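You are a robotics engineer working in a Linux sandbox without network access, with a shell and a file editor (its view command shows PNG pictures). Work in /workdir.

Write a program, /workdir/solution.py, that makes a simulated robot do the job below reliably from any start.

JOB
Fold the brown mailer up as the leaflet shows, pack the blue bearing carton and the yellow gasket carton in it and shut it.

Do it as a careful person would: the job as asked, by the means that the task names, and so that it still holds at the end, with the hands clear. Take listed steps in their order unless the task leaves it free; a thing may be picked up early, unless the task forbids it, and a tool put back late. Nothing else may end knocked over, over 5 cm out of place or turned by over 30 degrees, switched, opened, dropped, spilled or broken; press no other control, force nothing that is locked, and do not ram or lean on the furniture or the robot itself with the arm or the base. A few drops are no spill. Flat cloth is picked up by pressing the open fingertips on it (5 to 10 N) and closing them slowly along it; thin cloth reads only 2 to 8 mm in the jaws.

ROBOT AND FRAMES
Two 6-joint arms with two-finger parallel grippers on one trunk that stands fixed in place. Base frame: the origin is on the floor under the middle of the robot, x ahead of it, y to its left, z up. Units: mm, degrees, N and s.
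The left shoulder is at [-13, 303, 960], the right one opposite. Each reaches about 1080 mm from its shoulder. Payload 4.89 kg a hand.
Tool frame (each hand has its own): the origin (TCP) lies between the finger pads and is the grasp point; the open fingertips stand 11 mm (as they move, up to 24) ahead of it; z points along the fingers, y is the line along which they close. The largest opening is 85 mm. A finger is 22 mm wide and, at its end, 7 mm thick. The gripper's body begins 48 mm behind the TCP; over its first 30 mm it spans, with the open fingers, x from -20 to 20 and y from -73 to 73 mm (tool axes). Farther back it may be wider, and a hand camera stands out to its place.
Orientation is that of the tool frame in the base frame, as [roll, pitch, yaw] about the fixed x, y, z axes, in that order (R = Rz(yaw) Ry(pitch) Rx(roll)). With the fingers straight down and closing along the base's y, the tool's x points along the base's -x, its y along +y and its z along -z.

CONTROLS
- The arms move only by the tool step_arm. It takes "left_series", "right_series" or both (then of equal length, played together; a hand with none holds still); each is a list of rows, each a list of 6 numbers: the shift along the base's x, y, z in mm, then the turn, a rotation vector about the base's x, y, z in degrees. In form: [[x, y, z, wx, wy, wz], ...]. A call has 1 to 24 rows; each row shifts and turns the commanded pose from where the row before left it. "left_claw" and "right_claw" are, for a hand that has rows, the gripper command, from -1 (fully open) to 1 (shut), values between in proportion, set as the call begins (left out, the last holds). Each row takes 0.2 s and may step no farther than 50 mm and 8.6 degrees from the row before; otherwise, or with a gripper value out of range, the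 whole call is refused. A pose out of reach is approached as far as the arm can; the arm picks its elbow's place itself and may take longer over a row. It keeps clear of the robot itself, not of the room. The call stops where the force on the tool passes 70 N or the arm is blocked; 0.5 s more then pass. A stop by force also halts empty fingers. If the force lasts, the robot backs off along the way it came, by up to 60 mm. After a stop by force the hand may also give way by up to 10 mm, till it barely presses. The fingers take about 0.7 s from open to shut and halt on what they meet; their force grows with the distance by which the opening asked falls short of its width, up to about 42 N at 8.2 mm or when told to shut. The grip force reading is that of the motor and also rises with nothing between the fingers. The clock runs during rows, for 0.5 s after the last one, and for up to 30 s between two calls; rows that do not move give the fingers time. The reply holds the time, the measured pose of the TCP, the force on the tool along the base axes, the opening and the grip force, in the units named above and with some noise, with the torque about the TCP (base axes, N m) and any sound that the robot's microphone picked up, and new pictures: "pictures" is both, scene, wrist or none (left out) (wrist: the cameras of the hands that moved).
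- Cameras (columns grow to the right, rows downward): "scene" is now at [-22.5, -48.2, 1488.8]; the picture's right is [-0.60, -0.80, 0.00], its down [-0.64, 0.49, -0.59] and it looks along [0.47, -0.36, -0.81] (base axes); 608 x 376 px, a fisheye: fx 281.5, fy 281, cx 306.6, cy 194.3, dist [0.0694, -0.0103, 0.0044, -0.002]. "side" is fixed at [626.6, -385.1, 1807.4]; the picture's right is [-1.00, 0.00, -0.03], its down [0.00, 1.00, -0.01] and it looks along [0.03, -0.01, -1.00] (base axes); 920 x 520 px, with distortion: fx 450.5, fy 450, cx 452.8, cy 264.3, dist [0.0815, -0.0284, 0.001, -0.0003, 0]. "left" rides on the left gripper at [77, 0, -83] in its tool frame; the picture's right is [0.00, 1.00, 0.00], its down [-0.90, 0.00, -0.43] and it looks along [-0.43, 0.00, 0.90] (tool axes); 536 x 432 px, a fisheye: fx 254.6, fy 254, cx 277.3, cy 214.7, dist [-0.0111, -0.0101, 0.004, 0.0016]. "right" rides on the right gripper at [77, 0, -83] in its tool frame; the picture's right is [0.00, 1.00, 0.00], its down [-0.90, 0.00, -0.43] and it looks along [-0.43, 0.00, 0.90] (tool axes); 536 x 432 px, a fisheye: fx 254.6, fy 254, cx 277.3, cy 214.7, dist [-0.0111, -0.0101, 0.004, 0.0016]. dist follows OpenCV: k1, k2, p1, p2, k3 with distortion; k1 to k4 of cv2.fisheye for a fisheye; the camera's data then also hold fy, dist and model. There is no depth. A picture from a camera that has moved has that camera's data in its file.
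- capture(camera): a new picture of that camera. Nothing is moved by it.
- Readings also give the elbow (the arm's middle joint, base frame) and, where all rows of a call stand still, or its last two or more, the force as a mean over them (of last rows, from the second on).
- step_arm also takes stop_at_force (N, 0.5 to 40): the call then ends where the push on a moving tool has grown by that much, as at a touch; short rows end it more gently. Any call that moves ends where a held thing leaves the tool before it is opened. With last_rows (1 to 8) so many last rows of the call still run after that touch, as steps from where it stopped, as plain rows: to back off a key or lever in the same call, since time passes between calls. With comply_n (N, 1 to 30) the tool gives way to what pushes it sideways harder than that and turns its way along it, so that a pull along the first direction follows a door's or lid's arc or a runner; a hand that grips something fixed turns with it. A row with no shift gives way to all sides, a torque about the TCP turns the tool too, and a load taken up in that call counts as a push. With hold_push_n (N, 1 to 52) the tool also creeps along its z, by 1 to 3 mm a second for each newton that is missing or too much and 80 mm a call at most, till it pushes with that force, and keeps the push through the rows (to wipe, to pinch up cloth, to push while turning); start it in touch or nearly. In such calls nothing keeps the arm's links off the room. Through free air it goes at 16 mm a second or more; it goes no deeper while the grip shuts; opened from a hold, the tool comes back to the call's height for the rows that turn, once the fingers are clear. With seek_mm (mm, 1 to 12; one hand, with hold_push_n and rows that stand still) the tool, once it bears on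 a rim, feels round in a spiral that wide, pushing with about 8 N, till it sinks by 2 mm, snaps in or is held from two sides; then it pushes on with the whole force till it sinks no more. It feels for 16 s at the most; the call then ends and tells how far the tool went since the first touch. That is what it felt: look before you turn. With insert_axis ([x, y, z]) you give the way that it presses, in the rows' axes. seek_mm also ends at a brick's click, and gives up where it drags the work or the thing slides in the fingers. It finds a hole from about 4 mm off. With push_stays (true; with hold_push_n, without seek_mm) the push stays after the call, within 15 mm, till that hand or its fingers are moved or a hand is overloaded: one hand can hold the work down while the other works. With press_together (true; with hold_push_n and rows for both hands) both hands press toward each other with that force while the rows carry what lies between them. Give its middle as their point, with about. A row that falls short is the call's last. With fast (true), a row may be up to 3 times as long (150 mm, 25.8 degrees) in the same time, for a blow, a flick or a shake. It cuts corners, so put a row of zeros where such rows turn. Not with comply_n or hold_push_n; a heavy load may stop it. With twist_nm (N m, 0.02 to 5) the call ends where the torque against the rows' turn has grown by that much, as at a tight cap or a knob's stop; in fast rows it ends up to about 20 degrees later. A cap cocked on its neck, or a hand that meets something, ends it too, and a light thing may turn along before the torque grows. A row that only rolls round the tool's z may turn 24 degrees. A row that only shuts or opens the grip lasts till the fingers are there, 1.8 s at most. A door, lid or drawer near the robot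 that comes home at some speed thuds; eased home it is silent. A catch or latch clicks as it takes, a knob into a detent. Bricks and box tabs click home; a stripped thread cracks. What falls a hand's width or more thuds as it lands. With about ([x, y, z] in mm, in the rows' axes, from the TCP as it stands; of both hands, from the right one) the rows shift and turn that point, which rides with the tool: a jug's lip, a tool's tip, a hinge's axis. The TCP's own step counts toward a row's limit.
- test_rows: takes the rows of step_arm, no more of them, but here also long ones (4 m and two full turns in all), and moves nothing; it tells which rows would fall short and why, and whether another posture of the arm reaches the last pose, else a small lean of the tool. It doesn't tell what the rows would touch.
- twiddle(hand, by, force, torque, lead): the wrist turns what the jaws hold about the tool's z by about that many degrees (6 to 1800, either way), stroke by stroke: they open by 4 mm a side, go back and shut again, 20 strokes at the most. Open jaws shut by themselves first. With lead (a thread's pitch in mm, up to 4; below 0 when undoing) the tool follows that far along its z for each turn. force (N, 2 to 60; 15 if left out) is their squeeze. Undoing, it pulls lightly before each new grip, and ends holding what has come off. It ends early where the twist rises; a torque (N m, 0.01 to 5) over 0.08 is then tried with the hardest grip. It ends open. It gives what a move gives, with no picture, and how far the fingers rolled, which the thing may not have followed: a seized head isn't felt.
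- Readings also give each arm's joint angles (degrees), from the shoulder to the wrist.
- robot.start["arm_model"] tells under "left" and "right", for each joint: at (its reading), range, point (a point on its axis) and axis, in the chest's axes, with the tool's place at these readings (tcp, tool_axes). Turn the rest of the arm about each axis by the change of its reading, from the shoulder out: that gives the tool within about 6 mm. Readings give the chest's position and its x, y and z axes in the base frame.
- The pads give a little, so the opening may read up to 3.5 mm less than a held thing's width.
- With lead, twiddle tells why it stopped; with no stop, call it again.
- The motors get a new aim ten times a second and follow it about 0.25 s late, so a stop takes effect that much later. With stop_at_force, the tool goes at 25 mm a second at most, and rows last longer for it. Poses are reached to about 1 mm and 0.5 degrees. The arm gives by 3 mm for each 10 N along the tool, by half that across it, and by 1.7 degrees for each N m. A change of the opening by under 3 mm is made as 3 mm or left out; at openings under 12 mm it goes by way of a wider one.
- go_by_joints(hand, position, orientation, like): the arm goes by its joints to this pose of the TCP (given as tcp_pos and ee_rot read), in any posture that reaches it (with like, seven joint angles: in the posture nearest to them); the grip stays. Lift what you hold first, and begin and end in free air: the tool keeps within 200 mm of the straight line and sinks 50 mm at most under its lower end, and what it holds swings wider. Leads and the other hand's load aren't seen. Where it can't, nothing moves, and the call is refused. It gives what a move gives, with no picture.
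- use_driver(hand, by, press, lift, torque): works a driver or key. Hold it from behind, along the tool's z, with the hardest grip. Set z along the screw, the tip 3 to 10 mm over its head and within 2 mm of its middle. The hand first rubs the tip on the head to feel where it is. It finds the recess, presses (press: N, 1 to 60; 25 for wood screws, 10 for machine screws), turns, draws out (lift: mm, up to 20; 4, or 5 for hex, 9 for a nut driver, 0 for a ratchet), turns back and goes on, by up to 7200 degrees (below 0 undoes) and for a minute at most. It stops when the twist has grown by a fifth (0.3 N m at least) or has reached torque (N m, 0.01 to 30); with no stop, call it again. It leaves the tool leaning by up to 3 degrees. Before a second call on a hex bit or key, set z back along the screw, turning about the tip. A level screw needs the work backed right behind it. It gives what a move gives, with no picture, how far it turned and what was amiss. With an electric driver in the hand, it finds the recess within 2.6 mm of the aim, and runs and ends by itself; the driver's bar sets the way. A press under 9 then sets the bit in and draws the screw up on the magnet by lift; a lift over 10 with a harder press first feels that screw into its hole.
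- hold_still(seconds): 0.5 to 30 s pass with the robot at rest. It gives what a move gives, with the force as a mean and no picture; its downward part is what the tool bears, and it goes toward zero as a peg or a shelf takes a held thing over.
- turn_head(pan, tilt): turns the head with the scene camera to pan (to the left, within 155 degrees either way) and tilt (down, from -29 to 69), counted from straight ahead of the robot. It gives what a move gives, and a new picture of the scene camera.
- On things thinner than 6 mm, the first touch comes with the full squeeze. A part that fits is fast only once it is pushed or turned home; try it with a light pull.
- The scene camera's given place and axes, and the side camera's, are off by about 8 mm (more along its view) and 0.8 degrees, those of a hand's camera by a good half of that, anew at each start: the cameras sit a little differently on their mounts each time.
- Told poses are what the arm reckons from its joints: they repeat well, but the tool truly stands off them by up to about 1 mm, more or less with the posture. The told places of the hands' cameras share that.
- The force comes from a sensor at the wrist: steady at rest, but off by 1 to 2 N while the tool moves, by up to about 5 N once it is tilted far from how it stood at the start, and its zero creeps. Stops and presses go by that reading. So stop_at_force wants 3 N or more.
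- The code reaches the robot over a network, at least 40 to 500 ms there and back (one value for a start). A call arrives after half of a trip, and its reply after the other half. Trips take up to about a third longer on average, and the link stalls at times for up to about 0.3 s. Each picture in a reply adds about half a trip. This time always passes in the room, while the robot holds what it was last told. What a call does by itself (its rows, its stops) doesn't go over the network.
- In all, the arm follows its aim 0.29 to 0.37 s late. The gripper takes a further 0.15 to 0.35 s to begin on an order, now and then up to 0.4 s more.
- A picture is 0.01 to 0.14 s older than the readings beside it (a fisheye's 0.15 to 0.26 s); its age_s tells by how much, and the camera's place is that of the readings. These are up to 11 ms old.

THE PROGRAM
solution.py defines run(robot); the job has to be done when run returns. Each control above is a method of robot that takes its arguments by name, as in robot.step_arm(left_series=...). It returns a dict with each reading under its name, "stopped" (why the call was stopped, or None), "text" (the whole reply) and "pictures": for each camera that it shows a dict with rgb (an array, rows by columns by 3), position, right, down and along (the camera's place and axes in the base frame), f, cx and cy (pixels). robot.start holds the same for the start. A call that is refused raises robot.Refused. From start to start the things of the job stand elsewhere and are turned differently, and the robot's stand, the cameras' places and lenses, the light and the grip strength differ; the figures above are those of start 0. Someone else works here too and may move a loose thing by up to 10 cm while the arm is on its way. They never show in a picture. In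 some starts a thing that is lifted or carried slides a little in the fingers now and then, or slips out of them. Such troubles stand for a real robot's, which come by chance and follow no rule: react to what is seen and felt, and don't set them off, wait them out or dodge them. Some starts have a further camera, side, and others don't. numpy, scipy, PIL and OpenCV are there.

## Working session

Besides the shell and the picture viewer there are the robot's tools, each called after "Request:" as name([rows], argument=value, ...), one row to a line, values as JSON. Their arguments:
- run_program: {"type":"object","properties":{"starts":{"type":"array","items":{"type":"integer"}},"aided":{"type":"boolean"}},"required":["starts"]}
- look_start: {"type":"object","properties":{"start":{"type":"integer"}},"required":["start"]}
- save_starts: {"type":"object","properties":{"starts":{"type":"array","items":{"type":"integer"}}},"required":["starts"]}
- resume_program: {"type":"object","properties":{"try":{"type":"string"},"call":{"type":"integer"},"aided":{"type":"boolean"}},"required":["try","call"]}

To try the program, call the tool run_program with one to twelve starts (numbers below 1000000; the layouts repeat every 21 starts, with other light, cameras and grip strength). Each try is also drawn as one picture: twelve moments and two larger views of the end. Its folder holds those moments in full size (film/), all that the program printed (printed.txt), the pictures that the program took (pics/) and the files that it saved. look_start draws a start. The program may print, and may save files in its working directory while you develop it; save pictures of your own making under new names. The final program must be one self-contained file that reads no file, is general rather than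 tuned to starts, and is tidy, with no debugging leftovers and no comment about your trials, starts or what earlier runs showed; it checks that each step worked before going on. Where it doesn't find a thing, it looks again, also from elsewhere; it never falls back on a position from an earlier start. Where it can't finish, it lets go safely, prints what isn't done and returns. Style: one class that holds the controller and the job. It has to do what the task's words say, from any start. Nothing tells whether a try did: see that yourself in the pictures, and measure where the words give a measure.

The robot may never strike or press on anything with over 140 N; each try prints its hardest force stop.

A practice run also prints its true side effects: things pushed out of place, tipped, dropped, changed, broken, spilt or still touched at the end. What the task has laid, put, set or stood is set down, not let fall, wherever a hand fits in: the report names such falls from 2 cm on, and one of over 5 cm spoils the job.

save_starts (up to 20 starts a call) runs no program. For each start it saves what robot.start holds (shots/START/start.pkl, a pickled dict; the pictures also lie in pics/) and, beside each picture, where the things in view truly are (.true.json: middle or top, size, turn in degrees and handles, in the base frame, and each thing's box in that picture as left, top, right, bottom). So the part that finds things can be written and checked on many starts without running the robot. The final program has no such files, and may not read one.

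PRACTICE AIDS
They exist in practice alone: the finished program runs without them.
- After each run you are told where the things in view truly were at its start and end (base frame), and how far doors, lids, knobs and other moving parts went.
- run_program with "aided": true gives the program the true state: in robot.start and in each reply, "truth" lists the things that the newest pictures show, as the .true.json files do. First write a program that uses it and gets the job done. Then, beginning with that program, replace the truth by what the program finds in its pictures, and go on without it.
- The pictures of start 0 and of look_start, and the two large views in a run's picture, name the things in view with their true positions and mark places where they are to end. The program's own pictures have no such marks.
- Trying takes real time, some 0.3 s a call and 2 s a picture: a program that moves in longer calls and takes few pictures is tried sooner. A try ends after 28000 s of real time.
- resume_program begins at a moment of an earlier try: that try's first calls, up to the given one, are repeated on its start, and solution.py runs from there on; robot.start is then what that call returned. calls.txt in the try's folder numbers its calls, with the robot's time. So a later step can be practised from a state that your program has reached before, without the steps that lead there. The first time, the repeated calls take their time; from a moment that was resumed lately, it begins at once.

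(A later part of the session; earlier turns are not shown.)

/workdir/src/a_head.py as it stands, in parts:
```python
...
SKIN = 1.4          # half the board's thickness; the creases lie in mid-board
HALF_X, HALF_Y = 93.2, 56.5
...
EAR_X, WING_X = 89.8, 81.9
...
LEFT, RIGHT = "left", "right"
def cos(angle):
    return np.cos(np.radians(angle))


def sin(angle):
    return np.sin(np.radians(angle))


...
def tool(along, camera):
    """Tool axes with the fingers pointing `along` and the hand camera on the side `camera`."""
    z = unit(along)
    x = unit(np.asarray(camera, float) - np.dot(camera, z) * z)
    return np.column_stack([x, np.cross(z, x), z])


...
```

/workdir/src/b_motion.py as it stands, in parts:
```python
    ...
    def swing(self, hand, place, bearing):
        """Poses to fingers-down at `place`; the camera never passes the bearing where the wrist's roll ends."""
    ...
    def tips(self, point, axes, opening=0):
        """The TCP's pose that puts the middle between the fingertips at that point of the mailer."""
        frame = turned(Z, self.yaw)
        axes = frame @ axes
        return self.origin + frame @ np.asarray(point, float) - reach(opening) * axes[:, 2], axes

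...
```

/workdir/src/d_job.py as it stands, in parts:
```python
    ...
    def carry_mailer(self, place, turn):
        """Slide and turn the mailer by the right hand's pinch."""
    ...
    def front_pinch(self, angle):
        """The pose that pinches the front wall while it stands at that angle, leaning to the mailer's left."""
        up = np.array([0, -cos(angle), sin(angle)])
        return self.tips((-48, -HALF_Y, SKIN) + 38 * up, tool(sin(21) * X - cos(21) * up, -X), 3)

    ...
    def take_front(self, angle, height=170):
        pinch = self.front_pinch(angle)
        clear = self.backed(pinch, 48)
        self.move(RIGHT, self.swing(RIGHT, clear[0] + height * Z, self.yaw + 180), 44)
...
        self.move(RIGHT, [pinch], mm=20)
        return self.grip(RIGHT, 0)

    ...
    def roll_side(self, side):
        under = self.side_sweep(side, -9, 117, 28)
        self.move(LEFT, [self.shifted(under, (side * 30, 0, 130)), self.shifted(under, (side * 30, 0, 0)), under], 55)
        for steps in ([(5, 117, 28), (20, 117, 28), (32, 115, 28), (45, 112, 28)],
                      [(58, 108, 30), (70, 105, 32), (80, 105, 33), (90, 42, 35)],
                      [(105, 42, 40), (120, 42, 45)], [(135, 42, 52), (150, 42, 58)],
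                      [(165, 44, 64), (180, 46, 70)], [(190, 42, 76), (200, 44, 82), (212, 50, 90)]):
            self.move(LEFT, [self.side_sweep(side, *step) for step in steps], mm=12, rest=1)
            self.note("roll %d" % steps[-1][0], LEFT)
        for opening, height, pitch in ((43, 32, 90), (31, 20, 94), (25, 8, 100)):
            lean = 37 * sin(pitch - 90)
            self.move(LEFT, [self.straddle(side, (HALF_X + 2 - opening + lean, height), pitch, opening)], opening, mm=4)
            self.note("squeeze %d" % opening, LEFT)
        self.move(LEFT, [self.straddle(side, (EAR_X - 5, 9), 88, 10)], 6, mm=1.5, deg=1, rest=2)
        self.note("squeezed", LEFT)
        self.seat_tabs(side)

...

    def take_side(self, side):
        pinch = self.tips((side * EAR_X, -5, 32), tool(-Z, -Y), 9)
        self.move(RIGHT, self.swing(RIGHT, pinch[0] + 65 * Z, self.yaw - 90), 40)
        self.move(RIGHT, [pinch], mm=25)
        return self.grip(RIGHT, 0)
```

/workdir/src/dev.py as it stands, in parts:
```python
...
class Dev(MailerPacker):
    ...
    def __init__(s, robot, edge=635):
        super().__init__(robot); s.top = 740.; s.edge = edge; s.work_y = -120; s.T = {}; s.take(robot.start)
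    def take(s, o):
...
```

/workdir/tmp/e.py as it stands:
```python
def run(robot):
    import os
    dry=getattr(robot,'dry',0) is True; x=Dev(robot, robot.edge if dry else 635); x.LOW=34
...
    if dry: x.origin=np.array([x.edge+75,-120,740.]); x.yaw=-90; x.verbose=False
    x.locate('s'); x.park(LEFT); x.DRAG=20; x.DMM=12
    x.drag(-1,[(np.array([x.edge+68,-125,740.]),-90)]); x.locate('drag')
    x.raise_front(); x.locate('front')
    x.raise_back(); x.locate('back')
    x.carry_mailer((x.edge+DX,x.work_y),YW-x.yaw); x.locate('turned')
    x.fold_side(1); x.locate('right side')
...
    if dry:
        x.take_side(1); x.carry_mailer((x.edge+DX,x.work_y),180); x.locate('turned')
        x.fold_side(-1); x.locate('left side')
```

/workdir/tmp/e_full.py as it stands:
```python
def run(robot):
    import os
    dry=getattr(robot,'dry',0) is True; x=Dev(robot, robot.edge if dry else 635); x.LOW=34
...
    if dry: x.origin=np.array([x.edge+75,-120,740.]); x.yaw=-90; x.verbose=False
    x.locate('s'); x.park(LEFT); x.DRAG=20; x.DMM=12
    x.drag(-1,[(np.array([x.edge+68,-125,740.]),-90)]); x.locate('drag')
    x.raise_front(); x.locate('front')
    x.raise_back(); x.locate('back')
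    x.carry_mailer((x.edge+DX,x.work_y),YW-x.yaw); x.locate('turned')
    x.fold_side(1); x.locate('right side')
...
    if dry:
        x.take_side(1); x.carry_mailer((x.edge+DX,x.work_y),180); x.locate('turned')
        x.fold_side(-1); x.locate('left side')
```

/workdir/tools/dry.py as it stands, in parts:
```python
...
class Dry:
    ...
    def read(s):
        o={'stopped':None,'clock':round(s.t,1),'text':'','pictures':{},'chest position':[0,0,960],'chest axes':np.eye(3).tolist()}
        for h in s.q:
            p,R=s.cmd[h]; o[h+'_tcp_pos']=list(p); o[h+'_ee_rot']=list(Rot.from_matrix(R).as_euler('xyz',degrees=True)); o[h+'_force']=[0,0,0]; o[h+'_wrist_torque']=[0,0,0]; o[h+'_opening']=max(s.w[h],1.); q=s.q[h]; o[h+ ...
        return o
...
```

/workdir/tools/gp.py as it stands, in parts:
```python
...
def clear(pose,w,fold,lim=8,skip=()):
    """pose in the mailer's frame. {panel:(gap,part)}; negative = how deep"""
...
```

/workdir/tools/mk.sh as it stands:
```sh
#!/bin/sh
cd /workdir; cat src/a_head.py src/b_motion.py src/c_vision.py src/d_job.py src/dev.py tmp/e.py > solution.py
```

```bash
cd /workdir; python3 - <<'E'
s=open('src/d_job.py').read()
s=s.replace("(31, 20, 94), (25, 8, 100)","(31, 20, 92), (23, 8, 95)").replace("(EAR_X - 5, 9), 88, 10)","(EAR_X - 5, 9), 85, 10)")
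s=s.replace('''        return self.tips((-48, -HALF_Y, SKIN) + 38 * up, tool(sin(21) * X - cos(21) * up, -X), 3)''',
'''        side, x, lean = self.pinch
        return self.tips((side * x, -HALF_Y, SKIN) + 38 * up, tool(-side * sin(lean) * X - cos(lean) * up, side * X), 3)''')
s=s.replace("self.swing(RIGHT, clear[0] + height * Z, self.yaw + 180), 44)","self.swing(RIGHT, clear[0] + height * Z, self.yaw + 90 - 90 * self.pinch[0]), 44)")
a=s.index('    def take_side'); s=s[:a]
open('src/d_job.py','w').write(s)
s=open('src/dev.py').read()
s=s.replace("s.work_y = -120;","s.work_y = -120; s.pinch = (-1, 48, 21); s.LOW = 34;")
open('src/dev.py','w').write(s)
s=open('tmp/e_full.py').read()
s=s.replace("x.take_side(1); x.carry_mailer((x.edge+DX,x.work_y),180)","x.pinch=(1,int(os.environ.get('PX',36)),int(os.environ.get('PL',28))); x.take_front(90,40); x.carry_mailer((x.edge+DX,x.work_y),int(os.environ.get('Y2',320))-x.yaw)")
open('tmp/e_full.py','w').write(s)
E
cp tmp/e_full.py tmp/e.py; tools/mk.sh; for y2 in 320 305; do Y2=$y2 WY=-130 V=1 python3 tools/dry.py 585 690 | sed -n '/^back/,/^==/p' | grep -vE "^(back|==)"; done; cat tools/chk.py
```

```text
turned         t  91 r err  0.0 jump   8 table   94 gap  335 body  332 sing  69 margins [162  59  57 121  96  40]
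right side     t 151 l err  0.0 jump  15 table   20 gap   38 body   44 sing  51 margins [123  41  25  13  61  54]
free           t 159 l err  0.0 jump   9 table  136 gap   90 body  401 sing  52 margins [154  67  56 146  80  54]
free           t 159 r err  0.0 jump   4 table   94 gap  338 body  390 sing  74 margins [162  59  54 160  96  39]
turned         t 175 r err  0.0 jump  10 table   80 gap  181 body  214 sing  62 margins [140  63  44  94  54  32]
left side      t 233 l err  0.0 jump  14 table   33 gap   59 body   44 sing  48 margins [123  41  25  13  38  76]
turned         t  91 r err  0.0 jump   9 table   94 gap  335 body  334 sing  69 margins [163  39  19 130  96  40]
right side     t 151 l err  0.0 jump  14 table   20 gap   36 body  141 sing  52 margins [130  44  38  28  65  52]
free           t 159 l err  0.0 jump  17 table  136 gap   90 body  363 sing  53 margins [156  51  21 128  80  52]
free           t 159 r err  4.9 jump  11 table   94 gap  337 body  319 sing  74 margins [163  33   1 133  96  39]
       ('let_go:399', 'right') [337. 319.   1. 145.] (np.int64(6), np.int64(6))
turned         t 175 r err  0.0 jump  16 table   80 gap  181 body  309 sing  62 margins [144  41  16 103  55  32]
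left side      t 233 l err  0.0 jump  14 table   33 gap   59 body  145 sing  48 margins [128  44  38  28  38  83]
turned         t  91 r err  0.0 jump   8 table   94 gap  335 body  332 sing  69 margins [162  59  57 121  96  40]
right side     t 151 l err  0.0 jump  15 table   20 gap   38 body   44 sing  51 margins [123  41  25  13  61  54]
free           t 159 l err  0.0 jump   9 table  136 gap   90 body  401 sing  52 margins [154  67  56 146  80  54]
free           t 159 r err  0.0 jump   4 table   94 gap  338 body  390 sing  74 margins [162  59  54 160  96  39]
turned         t 175 r err  0.0 jump  10 table   80 gap  181 body  214 sing  62 margins [140  63  44  94  54  46]
left side      t 232 l err  0.0 jump  12 table   26 gap   59 body   92 sing  45 margins [125  43  27  28  39  98]
turned         t  91 r err  0.0 jump   9 table   94 gap  335 body  334 sing  69 margins [163  39  19 130  96  40]
right side     t 151 l err  0.0 jump  14 table   20 gap   36 body  141 sing  52 margins [130  44  38  28  65  52]
free           t 159 l err  0.0 jump  17 table  136 gap   90 body  363 sing  53 margins [156  51  21 128  80  52]
free           t 159 r err  4.9 jump  11 table   94 gap  337 body  319 sing  74 margins [163  33   1 133  96  39]
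       ('let_go:399', 'right') [337. 319.   1. 145.] (np.int64(6), np.int64(6))
turned         t 175 r err  0.0 jump  16 table   80 gap  181 body  309 sing  62 margins [144  41  16 103  55  46]
left side      t 232 l err  0.0 jump  13 table   26 gap   59 body  190 sing  44 margins [130  45  43  45  40 105]
import sys; sys.path.insert(0,'/workdir/tools')
from kin import *
from lib0 import unit,frame,rot
from scipy.spatial.transform import Slerp
A=arms(0)
def links(h,q):
    t,R,P,Ax=A[h].fk(q); z=R[:,2]; w=P[5]-100*z
    sh=P[1]; el=P[2]; w1=P[3]; w2=P[4]
    u=unit(w2-w1); v=unit(w-w2)
    off=unit(sh-P[0]); fa=el+off*(np.dot(w1-el,off)); caps=[(fa,w1,58),(w1-50*u,w2,40),(w2-50*v,w,40),(w-50*z,P[5]+60*z,40),(P[5]+60*z-25*R[:,1],P[5]+60*z+25*R[:,1],38),(t+R@[40,0,-88],t+R@[77,0,-88],22),(sh+50*unit(sh-P[0]),el+50*unit(sh-P[0]),65),(el-130*unit(sh-P[0])*0,el+(P[0]-sh)*1.0,65)]
    return np.array([[*(a+(b-a)*k),r] for a,b,r in caps for k in np.linspace(0,1,10)])
def track(h,way,q=None,edge=635,other=None,name=''):
    q=A[h].at.copy() if q is None else q
    p0,R0=A[h].fk(q)[:2]; lo=q.copy(); hi=q.copy(); err=0; clr=1e9; gap=1e9
    for p,R in way:
        w=Rot.from_matrix(R@R0.T).as_rotvec(); n=int(max(1,np.linalg.norm(p-p0)/40,np.linalg.norm(w)/.15))
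        for k in np.arange(1,n+1)/n:
            q,e=A[h].ik(p0+(p-p0)*k,Rot.from_rotvec(w*k).as_matrix()@R0,q); err=max(err,e); lo=np.minimum(lo,q); hi=np.maximum(hi,q)
            L=links(h,q); d=np.hypot(np.maximum(edge-L[:,0],0),np.maximum(L[:,2]-740,0))-L[:,3]; clr=min(clr,d.min())
            if other is not None:
                M=links(*other); gap=min(gap,(np.linalg.norm(L[:,None,:3]-M[None,:,:3],axis=2)-L[:,None,3]-M[None,:,3]).min())
        p0,R0=p,R
    m=np.minimum(lo-A[h].rng[:,0],A[h].rng[:,1]-hi)
    print(f'{name:14s}{h[0]} err {err:5.1f} table {clr:4.0f} gap {min(gap,999):4.0f} margins',np.round(m).astype(int),'q5',int(lo[4]),int(hi[4]),'end',np.round(q).astype(int))
    return q
def BF(c,yaw):
    Q=rot([0,0,1],yaw); o=np.array([c[0],c[1],740.])
    return lambda p,R,L=23.5:(o+Q@np.array(p,float)-Q@R[:,2]*L,Q@R)
c=lambda a:np.cos(np.radians(a)); s=lambda a:np.sin(np.radians(a))
```

```bash
cd /workdir; ls; ls runs | tail -5; wc -l src/*.py tools/*.py tmp/e*.py
```

```text
pics
runs
shots
solution.py
src
start0
tmp
tools
033_start4
034_start4
035_start4
036_start4
037_start4
   98 src/a_head.py
  121 src/b_motion.py
    0 src/c_vision.py
  181 src/d_job.py
   37 src/dev.py
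   19 tools/cam.py
   29 tools/chk.py
   46 tools/dry.py
   54 tools/gp.py
   28 tools/kin.py
   72 tools/lib0.py
   75 tools/lib1.py
   13 tools/m.py
    9 tools/summ.py
   15 tmp/e.py
   15 tmp/e_full.py
    8 tmp/e_part.py
  820 total
```

```bash
cd /workdir; cat src/a_head.py src/b_motion.py
```

```text
"""Fold a roll-end mailer from its flat blank, pack two cartons in it and shut it."""
import cv2
import numpy as np
from scipy.spatial.transform import Rotation

# The mailer, in mm. Its frame: origin under the middle of the base, x to its right wall, y to the lid.
SKIN = 1.4          # half the board's thickness; the creases lie in mid-board
HALF_X, HALF_Y = 93.2, 56.5
WALL = 62.8         # height of the front and back walls
SIDE, RIM = 63.1, 6.7   # height of an outer side wall, width of the top of the double wall
EAR_X, WING_X = 89.8, 81.9
LID, TUCK = 109.8, 56.0

X, Y, Z = np.eye(3)


def mirrored(points):
    return points + [(-x, y) for x, y in points[::-1]]


# The blank's panels as they lie flat: the panel that each hangs on, a point of that crease, the way
# from the crease into the panel, and its outline.
PANELS = {
    "base": (None, (0, 0), (0, 1), mirrored([(HALF_X, -HALF_Y), (HALF_X, HALF_Y)])),
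    "front": ("base", (0, -HALF_Y), (0, -1), mirrored([(90, -HALF_Y), (90, -120), (10.5, -120), (7.5, -112.5), (1, -109.5)])[::-1]),
    "back": ("base", (0, HALF_Y), (0, 1), mirrored([(90, HALF_Y), (90, 119.3)])),
    "lid": ("back", (0, 119.3), (0, 1), mirrored([(82, 119.3), (82, 229.1)])),
    "tuck": ("lid", (0, 229.1), (0, 1), mirrored([(77, 229.1), (77, 265), (75.5, 272.5), (71, 279.5), (64.5, 284), (57, 285.5)])),
}
for s, hand in ((-1, "left"), (1, "right")):
    ear = [(EAR_X, 59.5), (140, 59.5), (142, 62), (142, 101), (117, 115.5), (EAR_X, 117.3)]
    for name, (parent, x, outline) in {
        "outer": ("base", HALF_X, [(HALF_X, -57.5), (156.3, -57.5), (156.3, 57.5), (HALF_X, 57.5)]),
        "top": (hand + " outer", 156.3, [(156.3, -53.5), (163, -53.5), (163, 53.5), (156.3, 53.5)]),
        "inner": (hand + " top", 163, [(163, -53.5), (223, -50.5), (223, -39), (225.7, -37), (225.7, -21), (223, -19),
                                       (223, 19), (225.7, 21), (225.7, 37), (223, 39), (223, 50.5), (163, 53.5)]),
        "back ear": ("back", EAR_X, ear),
        "front ear": ("front", EAR_X, [(x, -y) for x, y in ear[::-1]]),
        "wing": ("lid", WING_X, [(WING_X, 121), (90, 123), (104, 130), (116.5, 140.5), (135.5, 168), (135.5, 202), (WING_X, 223)]),
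    }.items():
        PANELS[f"{hand} {name}"] = (parent, (s * x, 0), (s, 0), [(s * x, y) for x, y in outline][::s])
LEFT, RIGHT = "left", "right"


def cos(angle):
    return np.cos(np.radians(angle))


def sin(angle):
    return np.sin(np.radians(angle))


def wrap(angle, period=360):
    return (angle + period / 2) % period - period / 2


def unit(vector):
    return np.asarray(vector, float) / np.linalg.norm(vector)


def turned(axis, angle):
    return Rotation.from_rotvec(unit(axis) * np.radians(angle)).as_matrix()


def tool(along, camera):
    """Tool axes with the fingers pointing `along` and the hand camera on the side `camera`."""
    z = unit(along)
    x = unit(np.asarray(camera, float) - np.dot(camera, z) * z)
    return np.column_stack([x, np.cross(z, x), z])


def downward(bearing):
    """Fingers straight down, the hand camera toward that bearing."""
    return tool(-Z, (cos(bearing), sin(bearing), 0))


def reach(opening):
    """How far the fingertips stand ahead of the TCP."""
    return np.interp(opening, [0, 10, 30, 42, 52, 65, 75, 85], [23.5, 23.7, 22.8, 21.6, 19.8, 17, 14.1, 10.7])


def folded(angles):
    """For each panel, the turn and shift that take it from the flat blank to its place at these crease angles."""
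    places = {None: (np.eye(3), np.zeros(3))}
    for name, (parent, crease, inward, _) in PANELS.items():
        turn, pivot = turned((inward[1], -inward[0], 0), angles.get(name, 0)), np.array([*crease, SKIN])
        axes, shift = places[parent]
        places[name] = axes @ turn, shift + axes @ (pivot - turn @ pivot)
    return places


class Unfinished(Exception):
    """A step could not be done."""


class MailerPacker:
    """The right hand holds and turns the mailer at the table's edge, the left hand folds it."""

    def __init__(self, robot):
        self.robot = robot
        self.reading = robot.start
        self.aim = {hand: self.measured(hand) for hand in (LEFT, RIGHT)}
        self.top = None         # height of the table
        self.edge = None        # x of its front edge
        self.origin = None      # the mailer's frame
        self.yaw = None
        self.fold = {}          # its creases' angles

    # ------------------------------------------------------------------ motion

    def measured(self, hand):
        axes = Rotation.from_euler("xyz", self.reading[hand + "_ee_rot"], degrees=True).as_matrix()
        return np.array(self.reading[hand + "_tcp_pos"], float), axes

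    def rows(self, hand, way, mm, deg):
        """Rows that lead the hand through the poses of `way`, with the pose after each row."""
        place, axes = self.aim[hand]
        rows, poses = [], []
        for goal, goal_axes in way:
            shift = goal - place
            turn = Rotation.from_matrix(goal_axes @ axes.T).as_rotvec(degrees=True)
            count = int(max(1, np.ceil(np.linalg.norm(shift) / mm), np.ceil(np.linalg.norm(turn) / deg)))
            for k in np.arange(1, count + 1) / count:
                rows.append([float(v) for v in np.r_[shift, turn] / count])
                poses.append((place + k * shift, Rotation.from_rotvec(k * turn, degrees=True).as_matrix() @ axes))
            place, axes = goal, goal_axes
        return rows, poses

    def commanded(self, hand):
        """The pose that the arm is being held to: where it stands, less what it has given to the load."""
        place, axes = self.measured(hand)
        load = np.asarray(self.reading[hand + "_force"]) @ axes
        return place - axes @ (load * [0.15, 0.15, 0.3]), axes

    def move(self, hand, way, opening=None, mm=45, deg=8, rest=0, **options):
        """Lead a hand through poses of its TCP. Tells why it was stopped, or None."""
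        rows, poses = self.rows(hand, way or [self.aim[hand]], mm, deg)
        rows += [[0.0] * 6] * rest
        poses += poses[-1:] * rest
        if opening is not None:
            options[hand + "_claw"] = float(np.clip(1 - opening / 42.5, -1, 1))
        for first in range(0, len(rows), 24):
            self.reading = self.robot.step_arm(**{hand + "_series": rows[first:first + 24]}, **options)
            if self.reading["stopped"]:
                self.aim = {either: self.measured(either) for either in self.aim}
                return self.reading["stopped"]
            short = [text for key, text in self.reading.items() if "out of reach" in key]
            if short:
                self.aim[hand] = self.measured(hand)
                raise Unfinished(f"the {hand} hand fell short: {short[0]}")
            self.aim[hand] = poses[first:first + 24][-1]
        self.check_aim(hand)
        return None

    def check_aim(self, hand):
        """Presses and stops shift the commanded pose; an unloaded hand shows where it is."""
        place, axes = self.measured(hand)
        unloaded = np.linalg.norm(self.reading[hand + "_force"]) < 6 and np.linalg.norm(self.reading[hand + "_wrist_torque"]) < 0.5
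        if unloaded and np.linalg.norm(place - self.aim[hand][0]) > 2.5:
            self.aim[hand] = place, axes

    def lift_off(self, hand, distance):
        """End a press. The arm halts once as the board leaves the fingers."""
        clear = self.backed(self.measured(hand), distance)
        if self.move(hand, [clear]):
            self.move(hand, [clear])

    def grip(self, hand, opening):
        """Set the jaws and tell the opening that they reached."""
        self.move(hand, [], opening, rest=4)
        return self.reading[hand + "_opening"]

    def shifted(self, pose, shift):
        """That pose, moved along the mailer's axes."""
        return pose[0] + turned(Z, self.yaw) @ np.asarray(shift, float), pose[1]

    @staticmethod
    def backed(pose, distance):
        """That pose, drawn back along the fingers."""
        return pose[0] - distance * pose[1][:, 2], pose[1]

    def swing(self, hand, place, bearing):
        """Poses to fingers-down at `place`; the camera never passes the bearing where the wrist's roll ends."""
        start, axes = self.aim[hand]
        upright = Rotation.align_vectors([-Z], [axes[:, 2]])[0].as_matrix() @ axes
        now = self.unwound(hand, start, np.degrees(np.arctan2(upright[1, 0], upright[0, 0])))
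        goal = self.unwound(hand, place, bearing)
        lean = Rotation.from_matrix(upright.T @ axes).as_rotvec()
        return [(start + k * (np.asarray(place, float) - start),
                 downward(now + k * (goal - now)) @ Rotation.from_rotvec((1 - k) * lean).as_matrix())
                for k in (1 / 3, 2 / 3, 1)]

    def unwound(self, hand, place, bearing):
        """That bearing, counted within half a turn of the direction from `place` to the arm's own base."""
        to_base = np.array([60, 420 if hand == LEFT else -420]) - place[:2]
        middle = np.degrees(np.arctan2(to_base[1], to_base[0])) % 360
        return middle + wrap(bearing - middle)

    def park(self, hand):
        """Lift a hand and take it to its own side, out of the other's way."""
        place, axes = self.aim[hand]
        rest = np.array([self.edge - 40, 330 if hand == LEFT else -480, self.top + 300])
        self.move(hand, [(np.array([*place[:2], max(place[2], self.top + 260)]), axes)])
        self.move(hand, self.swing(hand, rest, 180))

    # ------------------------------------------------- poses in the mailer's frame

    def tips(self, point, axes, opening=0):
        """The TCP's pose that puts the middle between the fingertips at that point of the mailer."""
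        frame = turned(Z, self.yaw)
        axes = frame @ axes
        return self.origin + frame @ np.asarray(point, float) - reach(opening) * axes[:, 2], axes

    def touching(self, point, normal, axes):
        """The pose in which the shut fingertips' nearest corner lies on a panel at that mid-board point."""
        normal = np.asarray(normal, float)
        corner = np.clip(normal @ axes[:, :2] / 0.15, -1, 1) * [11, 7]
        return self.tips(np.asarray(point, float) + SKIN * normal + axes[:, :2] @ corner, axes)
```

```bash
cd /workdir; cat src/d_job.py src/dev.py tmp/e_full.py; cat tools/mk.sh; tail -5 runs/037_start4/calls.txt
```

```text
    # ------------------------------------------------------- sliding the flat blank

    def drag(self, side, steps):
        """Press on an outer side wall with the open fingertips and take the blank through poses (origin, yaw)."""
        def pressing():
            return self.tips((side * 126, 0, 2 * SKIN), tool(-Z, facing * X), 85)

        def strain(facing):
            ends = [self.unwound(RIGHT, self.origin, self.yaw + 90 - 90 * facing) + t for t in (0, steps[-1][1] - self.yaw)]
            return max(abs(bearing - 200) for bearing in ends)

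        facing = min((1, -1), key=strain)
        first = pressing()
        self.move(RIGHT, self.swing(RIGHT, first[0] + 60 * Z, self.yaw + 90 - 90 * facing), 85)
        self.move(RIGHT, [self.backed(first, 6)])
        self.move(RIGHT, [], rest=5, hold_push_n=self.DRAG)
        sunk = self.aim[RIGHT][0] - first[0]
        way = []
        for self.origin, self.yaw in steps:
            place, axes = pressing()
            way.append((place + sunk, axes))
        self.move(RIGHT, way, mm=self.DMM, deg=self.DMM / 3, rest=1, hold_push_n=self.DRAG)
        self.aim[RIGHT] = self.commanded(RIGHT)
        self.lift_off(RIGHT, 70)

    # ------------------------------------------------------------------ folding

    def carry_mailer(self, place, turn):
        """Slide and turn the mailer by the right hand's pinch."""
        start, axes = self.aim[RIGHT]
        goal = np.array([*place, self.top])
        count = int(max(abs(turn) / 8, np.linalg.norm(goal - self.origin) / 20)) + 2
        way = []
        for k in np.arange(1, count + 1) / count:
            spin = turned(Z, k * turn)
            middle = self.origin + k * (goal - self.origin)
            way.append((middle + spin @ (start - self.origin) + 1.5 * (k < 1) * Z, spin @ axes))
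        self.move(RIGHT, way, deg=8.3)
        self.origin, self.yaw = goal, self.yaw + turn

    def front_pinch(self, angle):
        """The pose that pinches the front wall while it stands at that angle, leaning to the mailer's left."""
        up = np.array([0, -cos(angle), sin(angle)])
        side, x, lean = self.pinch
        return self.tips((side * x, -HALF_Y, SKIN) + 38 * up, tool(-side * sin(lean) * X - cos(lean) * up, side * X), 3)

    def bend_front(self, start, end):
        count = int(abs(end - start) // 8) + 2
        self.move(RIGHT, [self.front_pinch(a) for a in np.linspace(start, end, count)[1:]])

    def take_front(self, angle, height=170):
        pinch = self.front_pinch(angle)
        clear = self.backed(pinch, 48)
        self.move(RIGHT, self.swing(RIGHT, clear[0] + height * Z, self.yaw + 90 - 90 * self.pinch[0]), 44)
        self.move(RIGHT, [(clear[0] + height / 2 * Z, clear[1]), clear])
        self.move(RIGHT, [pinch], mm=20)
        return self.grip(RIGHT, 0)

    def raise_front(self):
        self.take_front(14)
        self.bend_front(14, 100)
        self.bend_front(100, 90)
        self.carry_mailer((self.edge + 78, self.work_y), (54 - self.yaw) % 360)
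        self.bend_front(90, 48)
        self.grip(RIGHT, 30)
        self.move(RIGHT, [self.backed(self.aim[RIGHT], 48)], mm=20)

    def press_down(self, hand, pose, opening, force):
        """Set the fingertips on the board at `pose` and leave them pressing."""
        self.move(hand, [self.backed(pose, 90), self.backed(pose, 5)], opening)
        self.move(hand, [], rest=7, hold_push_n=force, push_stays=True)
        self.aim[hand] = self.commanded(hand)

    def back_sweep(self, angle, radius, pitch):
        """The pose in which the left fingertips bear on the outside of the back wall."""
        point = (-35, HALF_Y + radius * cos(angle), SKIN + radius * sin(angle))
        return self.touching(point, (0, sin(angle), -cos(angle)), tool((0, -cos(pitch), -sin(pitch)), Y - Z))

    def raise_back(self):
        press = self.tips((0, -27, 2 * SKIN + 3), tool((0, sin(16), -cos(16)), -Y), 85)
        self.move(RIGHT, [self.shifted(self.aim[RIGHT], (0, 30, 45))])
        self.move(RIGHT, self.swing(RIGHT, press[0] + 120 * Z, self.yaw - 90), 85)
        self.press_down(RIGHT, press, 85, 25)
        under = self.shifted(self.back_sweep(0, 55, 22), (0, 0, -140))
        beside = self.shifted(under, (-168, -12, 0))
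        self.move(LEFT, self.swing(LEFT, self.shifted(under, (40, 70, 400))[0], self.yaw + 90), 0)
        self.move(LEFT, [self.shifted(under, (-30, 20, 270)), (beside[0] + 230 * Z, beside[1]), beside, under])
        rising = [(0, 55, 22), (15, 55, 22), (30, 55, 24), (45, 55, 28), (60, 55, 35), (75, 55, 42), (90, 55, 48), (105, 55, 52)]
        self.move(LEFT, [self.back_sweep(*step) for step in rising], mm=20)
        self.note("back 105")
        self.move(LEFT, [self.back_sweep(*step) for step in rising[:1:-1]], mm=20)
        self.lift_off(RIGHT, 110)
        self.note("back set")
        self.take_front(46, 90)
        self.bend_front(46, self.LOW)
        self.note("front low")
        self.move(LEFT, [self.back_sweep(*step) for step in rising[3:]], mm=20, rest=1)
        self.note("back 105")
        self.move(LEFT, [self.back_sweep(*step) for step in [(116, 55, 56), (130, 55, 60), (145, 55, 66)]], mm=20, rest=1)
        self.note("back 145")
        for angle in (155, 162, 168, 174):
            self.move(LEFT, [self.back_sweep(angle, 55 - (angle - 155) * 0.3, 74)], mm=6, rest=1)
            self.note("back %d" % angle)
        self.move(LEFT, [self.back_sweep(a, 50, min(a / 2 - 5, 70)) for a in range(160, 69, -10)], mm=10)
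        self.move(LEFT, [self.shifted(self.back_sweep(60, 50, 28), (20, 70, 20))])
        self.park(LEFT)
        self.bend_front(self.LOW, 91)

    def ear_sweep(self, side, end, angle, gap=0):
        """The pose in which the left fingertips bear on the outside of an ear; end is -1 for the front."""
        outward = np.interp(angle, [90, 170], [48, 15])
        endward = np.interp(angle, [-40, 0, 60, 90, 130, 170], [20, 10, 0, -5, -16, -20] if end > 0 else [20, 10, 0, 0, 0, -18])
        radius = np.interp(angle, [40, 90, 130, 165], [40, 30, 30, 40])
        axes = tool((-side * np.tan(np.radians(outward)), -end * np.tan(np.radians(endward)), -1), -Y)
        along = np.array([side * cos(angle), -end * sin(angle), 0])
        normal = np.array([side * sin(angle), end * cos(angle), 0])
        return self.touching((side * EAR_X, end * HALF_Y, 18) + radius * along + gap * normal, normal, axes)

    def fold_ear(self, side, end, start):
        behind = self.shifted(self.ear_sweep(side, end, start), (0, 16 * end, 0))
        self.move(LEFT, [self.shifted(behind, (side * 65, -25 * end, 70)), self.shifted(behind, (side * 30, 8 * end, 30)), behind], 0)
        self.move(LEFT, [self.ear_sweep(side, end, a) for a in [*np.arange(start, 168, 12), 174 + 2 * end]], mm=12, rest=1)
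        self.note("ear pressed")
        self.move(LEFT, [self.ear_sweep(side, end, a) for a in (160, 145, 130, 115, 100, 88, 75)], mm=12)
        self.move(LEFT, [self.shifted(self.aim[LEFT], (side * 50, 0, 70))])

    def straddle(self, side, corner, pitch, opening):
        """The pose with the jaws across a side wall and the inner pad's end at `corner` (outward, up)."""
        outward, up = np.asarray(corner) + opening / 2 * np.array([sin(pitch), -cos(pitch)])
        return self.tips((side * outward, 0, up), tool((-side * cos(pitch), 0, -sin(pitch)), -Y), opening)

    def side_sweep(self, side, angle, radius, pitch):
        """The pose in which the upper finger bears on the inner wall, which has turned by `angle` in all."""
        crease = np.array([HALF_X - RIM * (angle > 180), SKIN + SIDE * (angle >= 90)])
        point = crease + radius * np.array([cos(angle), sin(angle)]) + SKIN * np.array([sin(angle), -cos(angle)])
        by_its_back = np.clip((100 + pitch - angle) / 20, 0, 1)
        return self.straddle(side, point + 7 * by_its_back * np.array([sin(pitch), -cos(pitch)]), pitch, 55)

    def roll_side(self, side):
        under = self.side_sweep(side, -9, 117, 28)
        self.move(LEFT, [self.shifted(under, (side * 30, 0, 130)), self.shifted(under, (side * 30, 0, 0)), under], 55)
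        for steps in ([(5, 117, 28), (20, 117, 28), (32, 115, 28), (45, 112, 28)],
                      [(58, 108, 30), (70, 105, 32), (80, 105, 33), (90, 42, 35)],
                      [(105, 42, 40), (120, 42, 45)], [(135, 42, 52), (150, 42, 58)],
                      [(165, 44, 64), (180, 46, 70)], [(190, 42, 76), (200, 44, 82), (212, 50, 90)]):
            self.move(LEFT, [self.side_sweep(side, *step) for step in steps], mm=12, rest=1)
            self.note("roll %d" % steps[-1][0], LEFT)
        for opening, height, pitch in ((43, 32, 90), (31, 20, 92), (23, 8, 95)):
            lean = 37 * sin(pitch - 90)
            self.move(LEFT, [self.straddle(side, (HALF_X + 2 - opening + lean, height), pitch, opening)], opening, mm=4)
            self.note("squeeze %d" % opening, LEFT)
        self.move(LEFT, [self.straddle(side, (EAR_X - 5, 9), 85, 10)], 6, mm=1.5, deg=1, rest=2)
        self.note("squeezed", LEFT)
        self.seat_tabs(side)

    def seat_tabs(self, side):
        """Lean the hand over the double wall and press its top down with the palm."""
        def leaning(lean, y, height):
            return self.tips((side * EAR_X, y, height), tool((0, sin(lean), -cos(lean)), -Y), 10)

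        self.grip(LEFT, 14)
        self.move(LEFT, [leaning(0, 0, 14), leaning(20, 14, 24), leaning(42, 28, 30)], mm=8, deg=5)
        self.grip(LEFT, 11)
        self.note("leaned", LEFT)
        self.move(LEFT, [leaning(42, 28, 11)], mm=2, rest=3)
        self.note("pressed", LEFT)
        self.grip(LEFT, 45)
        self.move(LEFT, [self.backed(leaning(42, 28, 25), 85)])

    def fold_side(self, side):
        ready = self.tips((side * 210, 0, 240), tool(-Z, -Y))
        self.move(LEFT, self.swing(LEFT, ready[0], self.yaw - 90), 0)
        self.fold_ear(side, 1, -38)
        self.fold_ear(side, -1, 0)
        self.note("ears", LEFT)
        self.roll_side(side)

    def let_go(self, hand, opening=30, distance=55):
        self.grip(hand, opening)
        self.move(hand, [self.backed(self.aim[hand], distance)])


np.set_printoptions(precision=1, suppress=True, linewidth=200)
class Dev(MailerPacker):
    """aided: places from the truth, and logs"""
    verbose = True
    def __init__(s, robot, edge=635):
        super().__init__(robot); s.top = 740.; s.edge = edge; s.work_y = -120; s.pinch = (-1, 48, 21); s.LOW = 34; s.T = {}; s.take(robot.start)
    def take(s, o):
        t = o.get('truth') or []
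        if isinstance(t, dict): t = t.get('things', t)
        for k in t: s.T[k['name']] = k
        s.fresh = {k['name'] for k in t}
    def check_aim(s, hand):
        p, R = s.commanded(hand); q, Q = s.aim[hand]
        a = np.degrees(Rotation.from_matrix(R @ Q.T).magnitude()); d = np.linalg.norm(p - q)
        if (d > 3.5 or a > 3) and not s.pushing: print('  OFF', hand[0], p - q, round(a, 1), s.reading['clock'], np.array(s.reading[hand + '_force']))
        super().check_aim(hand)
    def move(s, hand, way, opening=None, **kw):
        s.pushing = 'hold_push_n' in kw
        r = super().move(hand, way, opening, **kw)
        if r and 'as much as was asked' not in r: print('  STOP', hand, r[:70])
        for k, v in s.reading.items():
            if not k.startswith(('left_', 'right_', 'clock', 'chest', 'head', 'stopped', 'truth', 'text', 'pictures')) and 'joints allow' not in k: print('  KEY', k[:60], str(v)[:100])
        return r
    def note(s, tag, cam='scene', force=False):
        if not (s.verbose or force): return
        s.take(s.robot.capture(camera=cam)); m = s.T.get('brown mailer', {}); Q = turned(Z, s.yaw or 0)
        F = lambda h: ' '.join('%.0f' % v for v in Q.T @ np.array(s.reading[h + '_force']))
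        ang = ' '.join('%s=%.0f' % (''.join(w[0] for w in k.split()[2:]), t['now']) for k, t in sorted(s.T.items()) if abs(t.get('now', 0)) > 1.5 and k in s.fresh)
        print(tag, 't%.0f' % s.reading['clock'], *(['%.0f' % v for v in m['centre']] + ['y%.0f' % m['yaw'], 'T%d' % m['tilt']] if 'brown mailer' in s.fresh else ['-']), ang, '|L', F(LEFT), '%.1f' % s.reading['left_opening'], '|R', F(RIGHT), '%.1f' % s.reading['right_opening'])
    def locate(s, tag='loc', cam='side'):
        if getattr(s.robot, 'dry', 0) is not True:
            s.note(tag, cam, True); m = s.T['brown mailer']
            s.origin = np.array([*m['centre'][:2], s.top]); s.yaw = m['yaw'] if s.yaw is None else s.yaw + wrap(m['yaw'] - s.yaw)
        else: s.robot.report(tag)
    def angle(s, name, default):
        return s.T.get('brown mailer ' + name, {}).get('now', default)
def run(robot):
    import os
    dry=getattr(robot,'dry',0) is True; x=Dev(robot, robot.edge if dry else 635); x.LOW=34
    x.work_y=int(os.environ.get('WY',-120)); YW=int(os.environ.get('YW',140)); DX=int(os.environ.get('DX',100))
    if dry: x.origin=np.array([x.edge+75,-120,740.]); x.yaw=-90; x.verbose=False
    x.locate('s'); x.park(LEFT); x.DRAG=20; x.DMM=12
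    x.drag(-1,[(np.array([x.edge+68,-125,740.]),-90)]); x.locate('drag')
    x.raise_front(); x.locate('front')
    x.raise_back(); x.locate('back')
    x.carry_mailer((x.edge+DX,x.work_y),YW-x.yaw); x.locate('turned')
    x.fold_side(1); x.locate('right side')
    x.park(LEFT); x.let_go(RIGHT); x.locate('free')
    if dry:
        x.pinch=(1,int(os.environ.get('PX',36)),int(os.environ.get('PL',28))); x.take_front(90,40); x.carry_mailer((x.edge+DX,x.work_y),int(os.environ.get('Y2',320))-x.yaw); x.locate('turned')
        x.fold_side(-1); x.locate('left side')
#!/bin/sh
cd /workdir; cat src/a_head.py src/b_motion.py src/c_vision.py src/d_job.py src/dev.py tmp/e.py > solution.py
167 291.9 s capture
168 293.2 s step_arm
169 293.5 s capture
170 302.5 s hold_still
171 302.8 s capture
```

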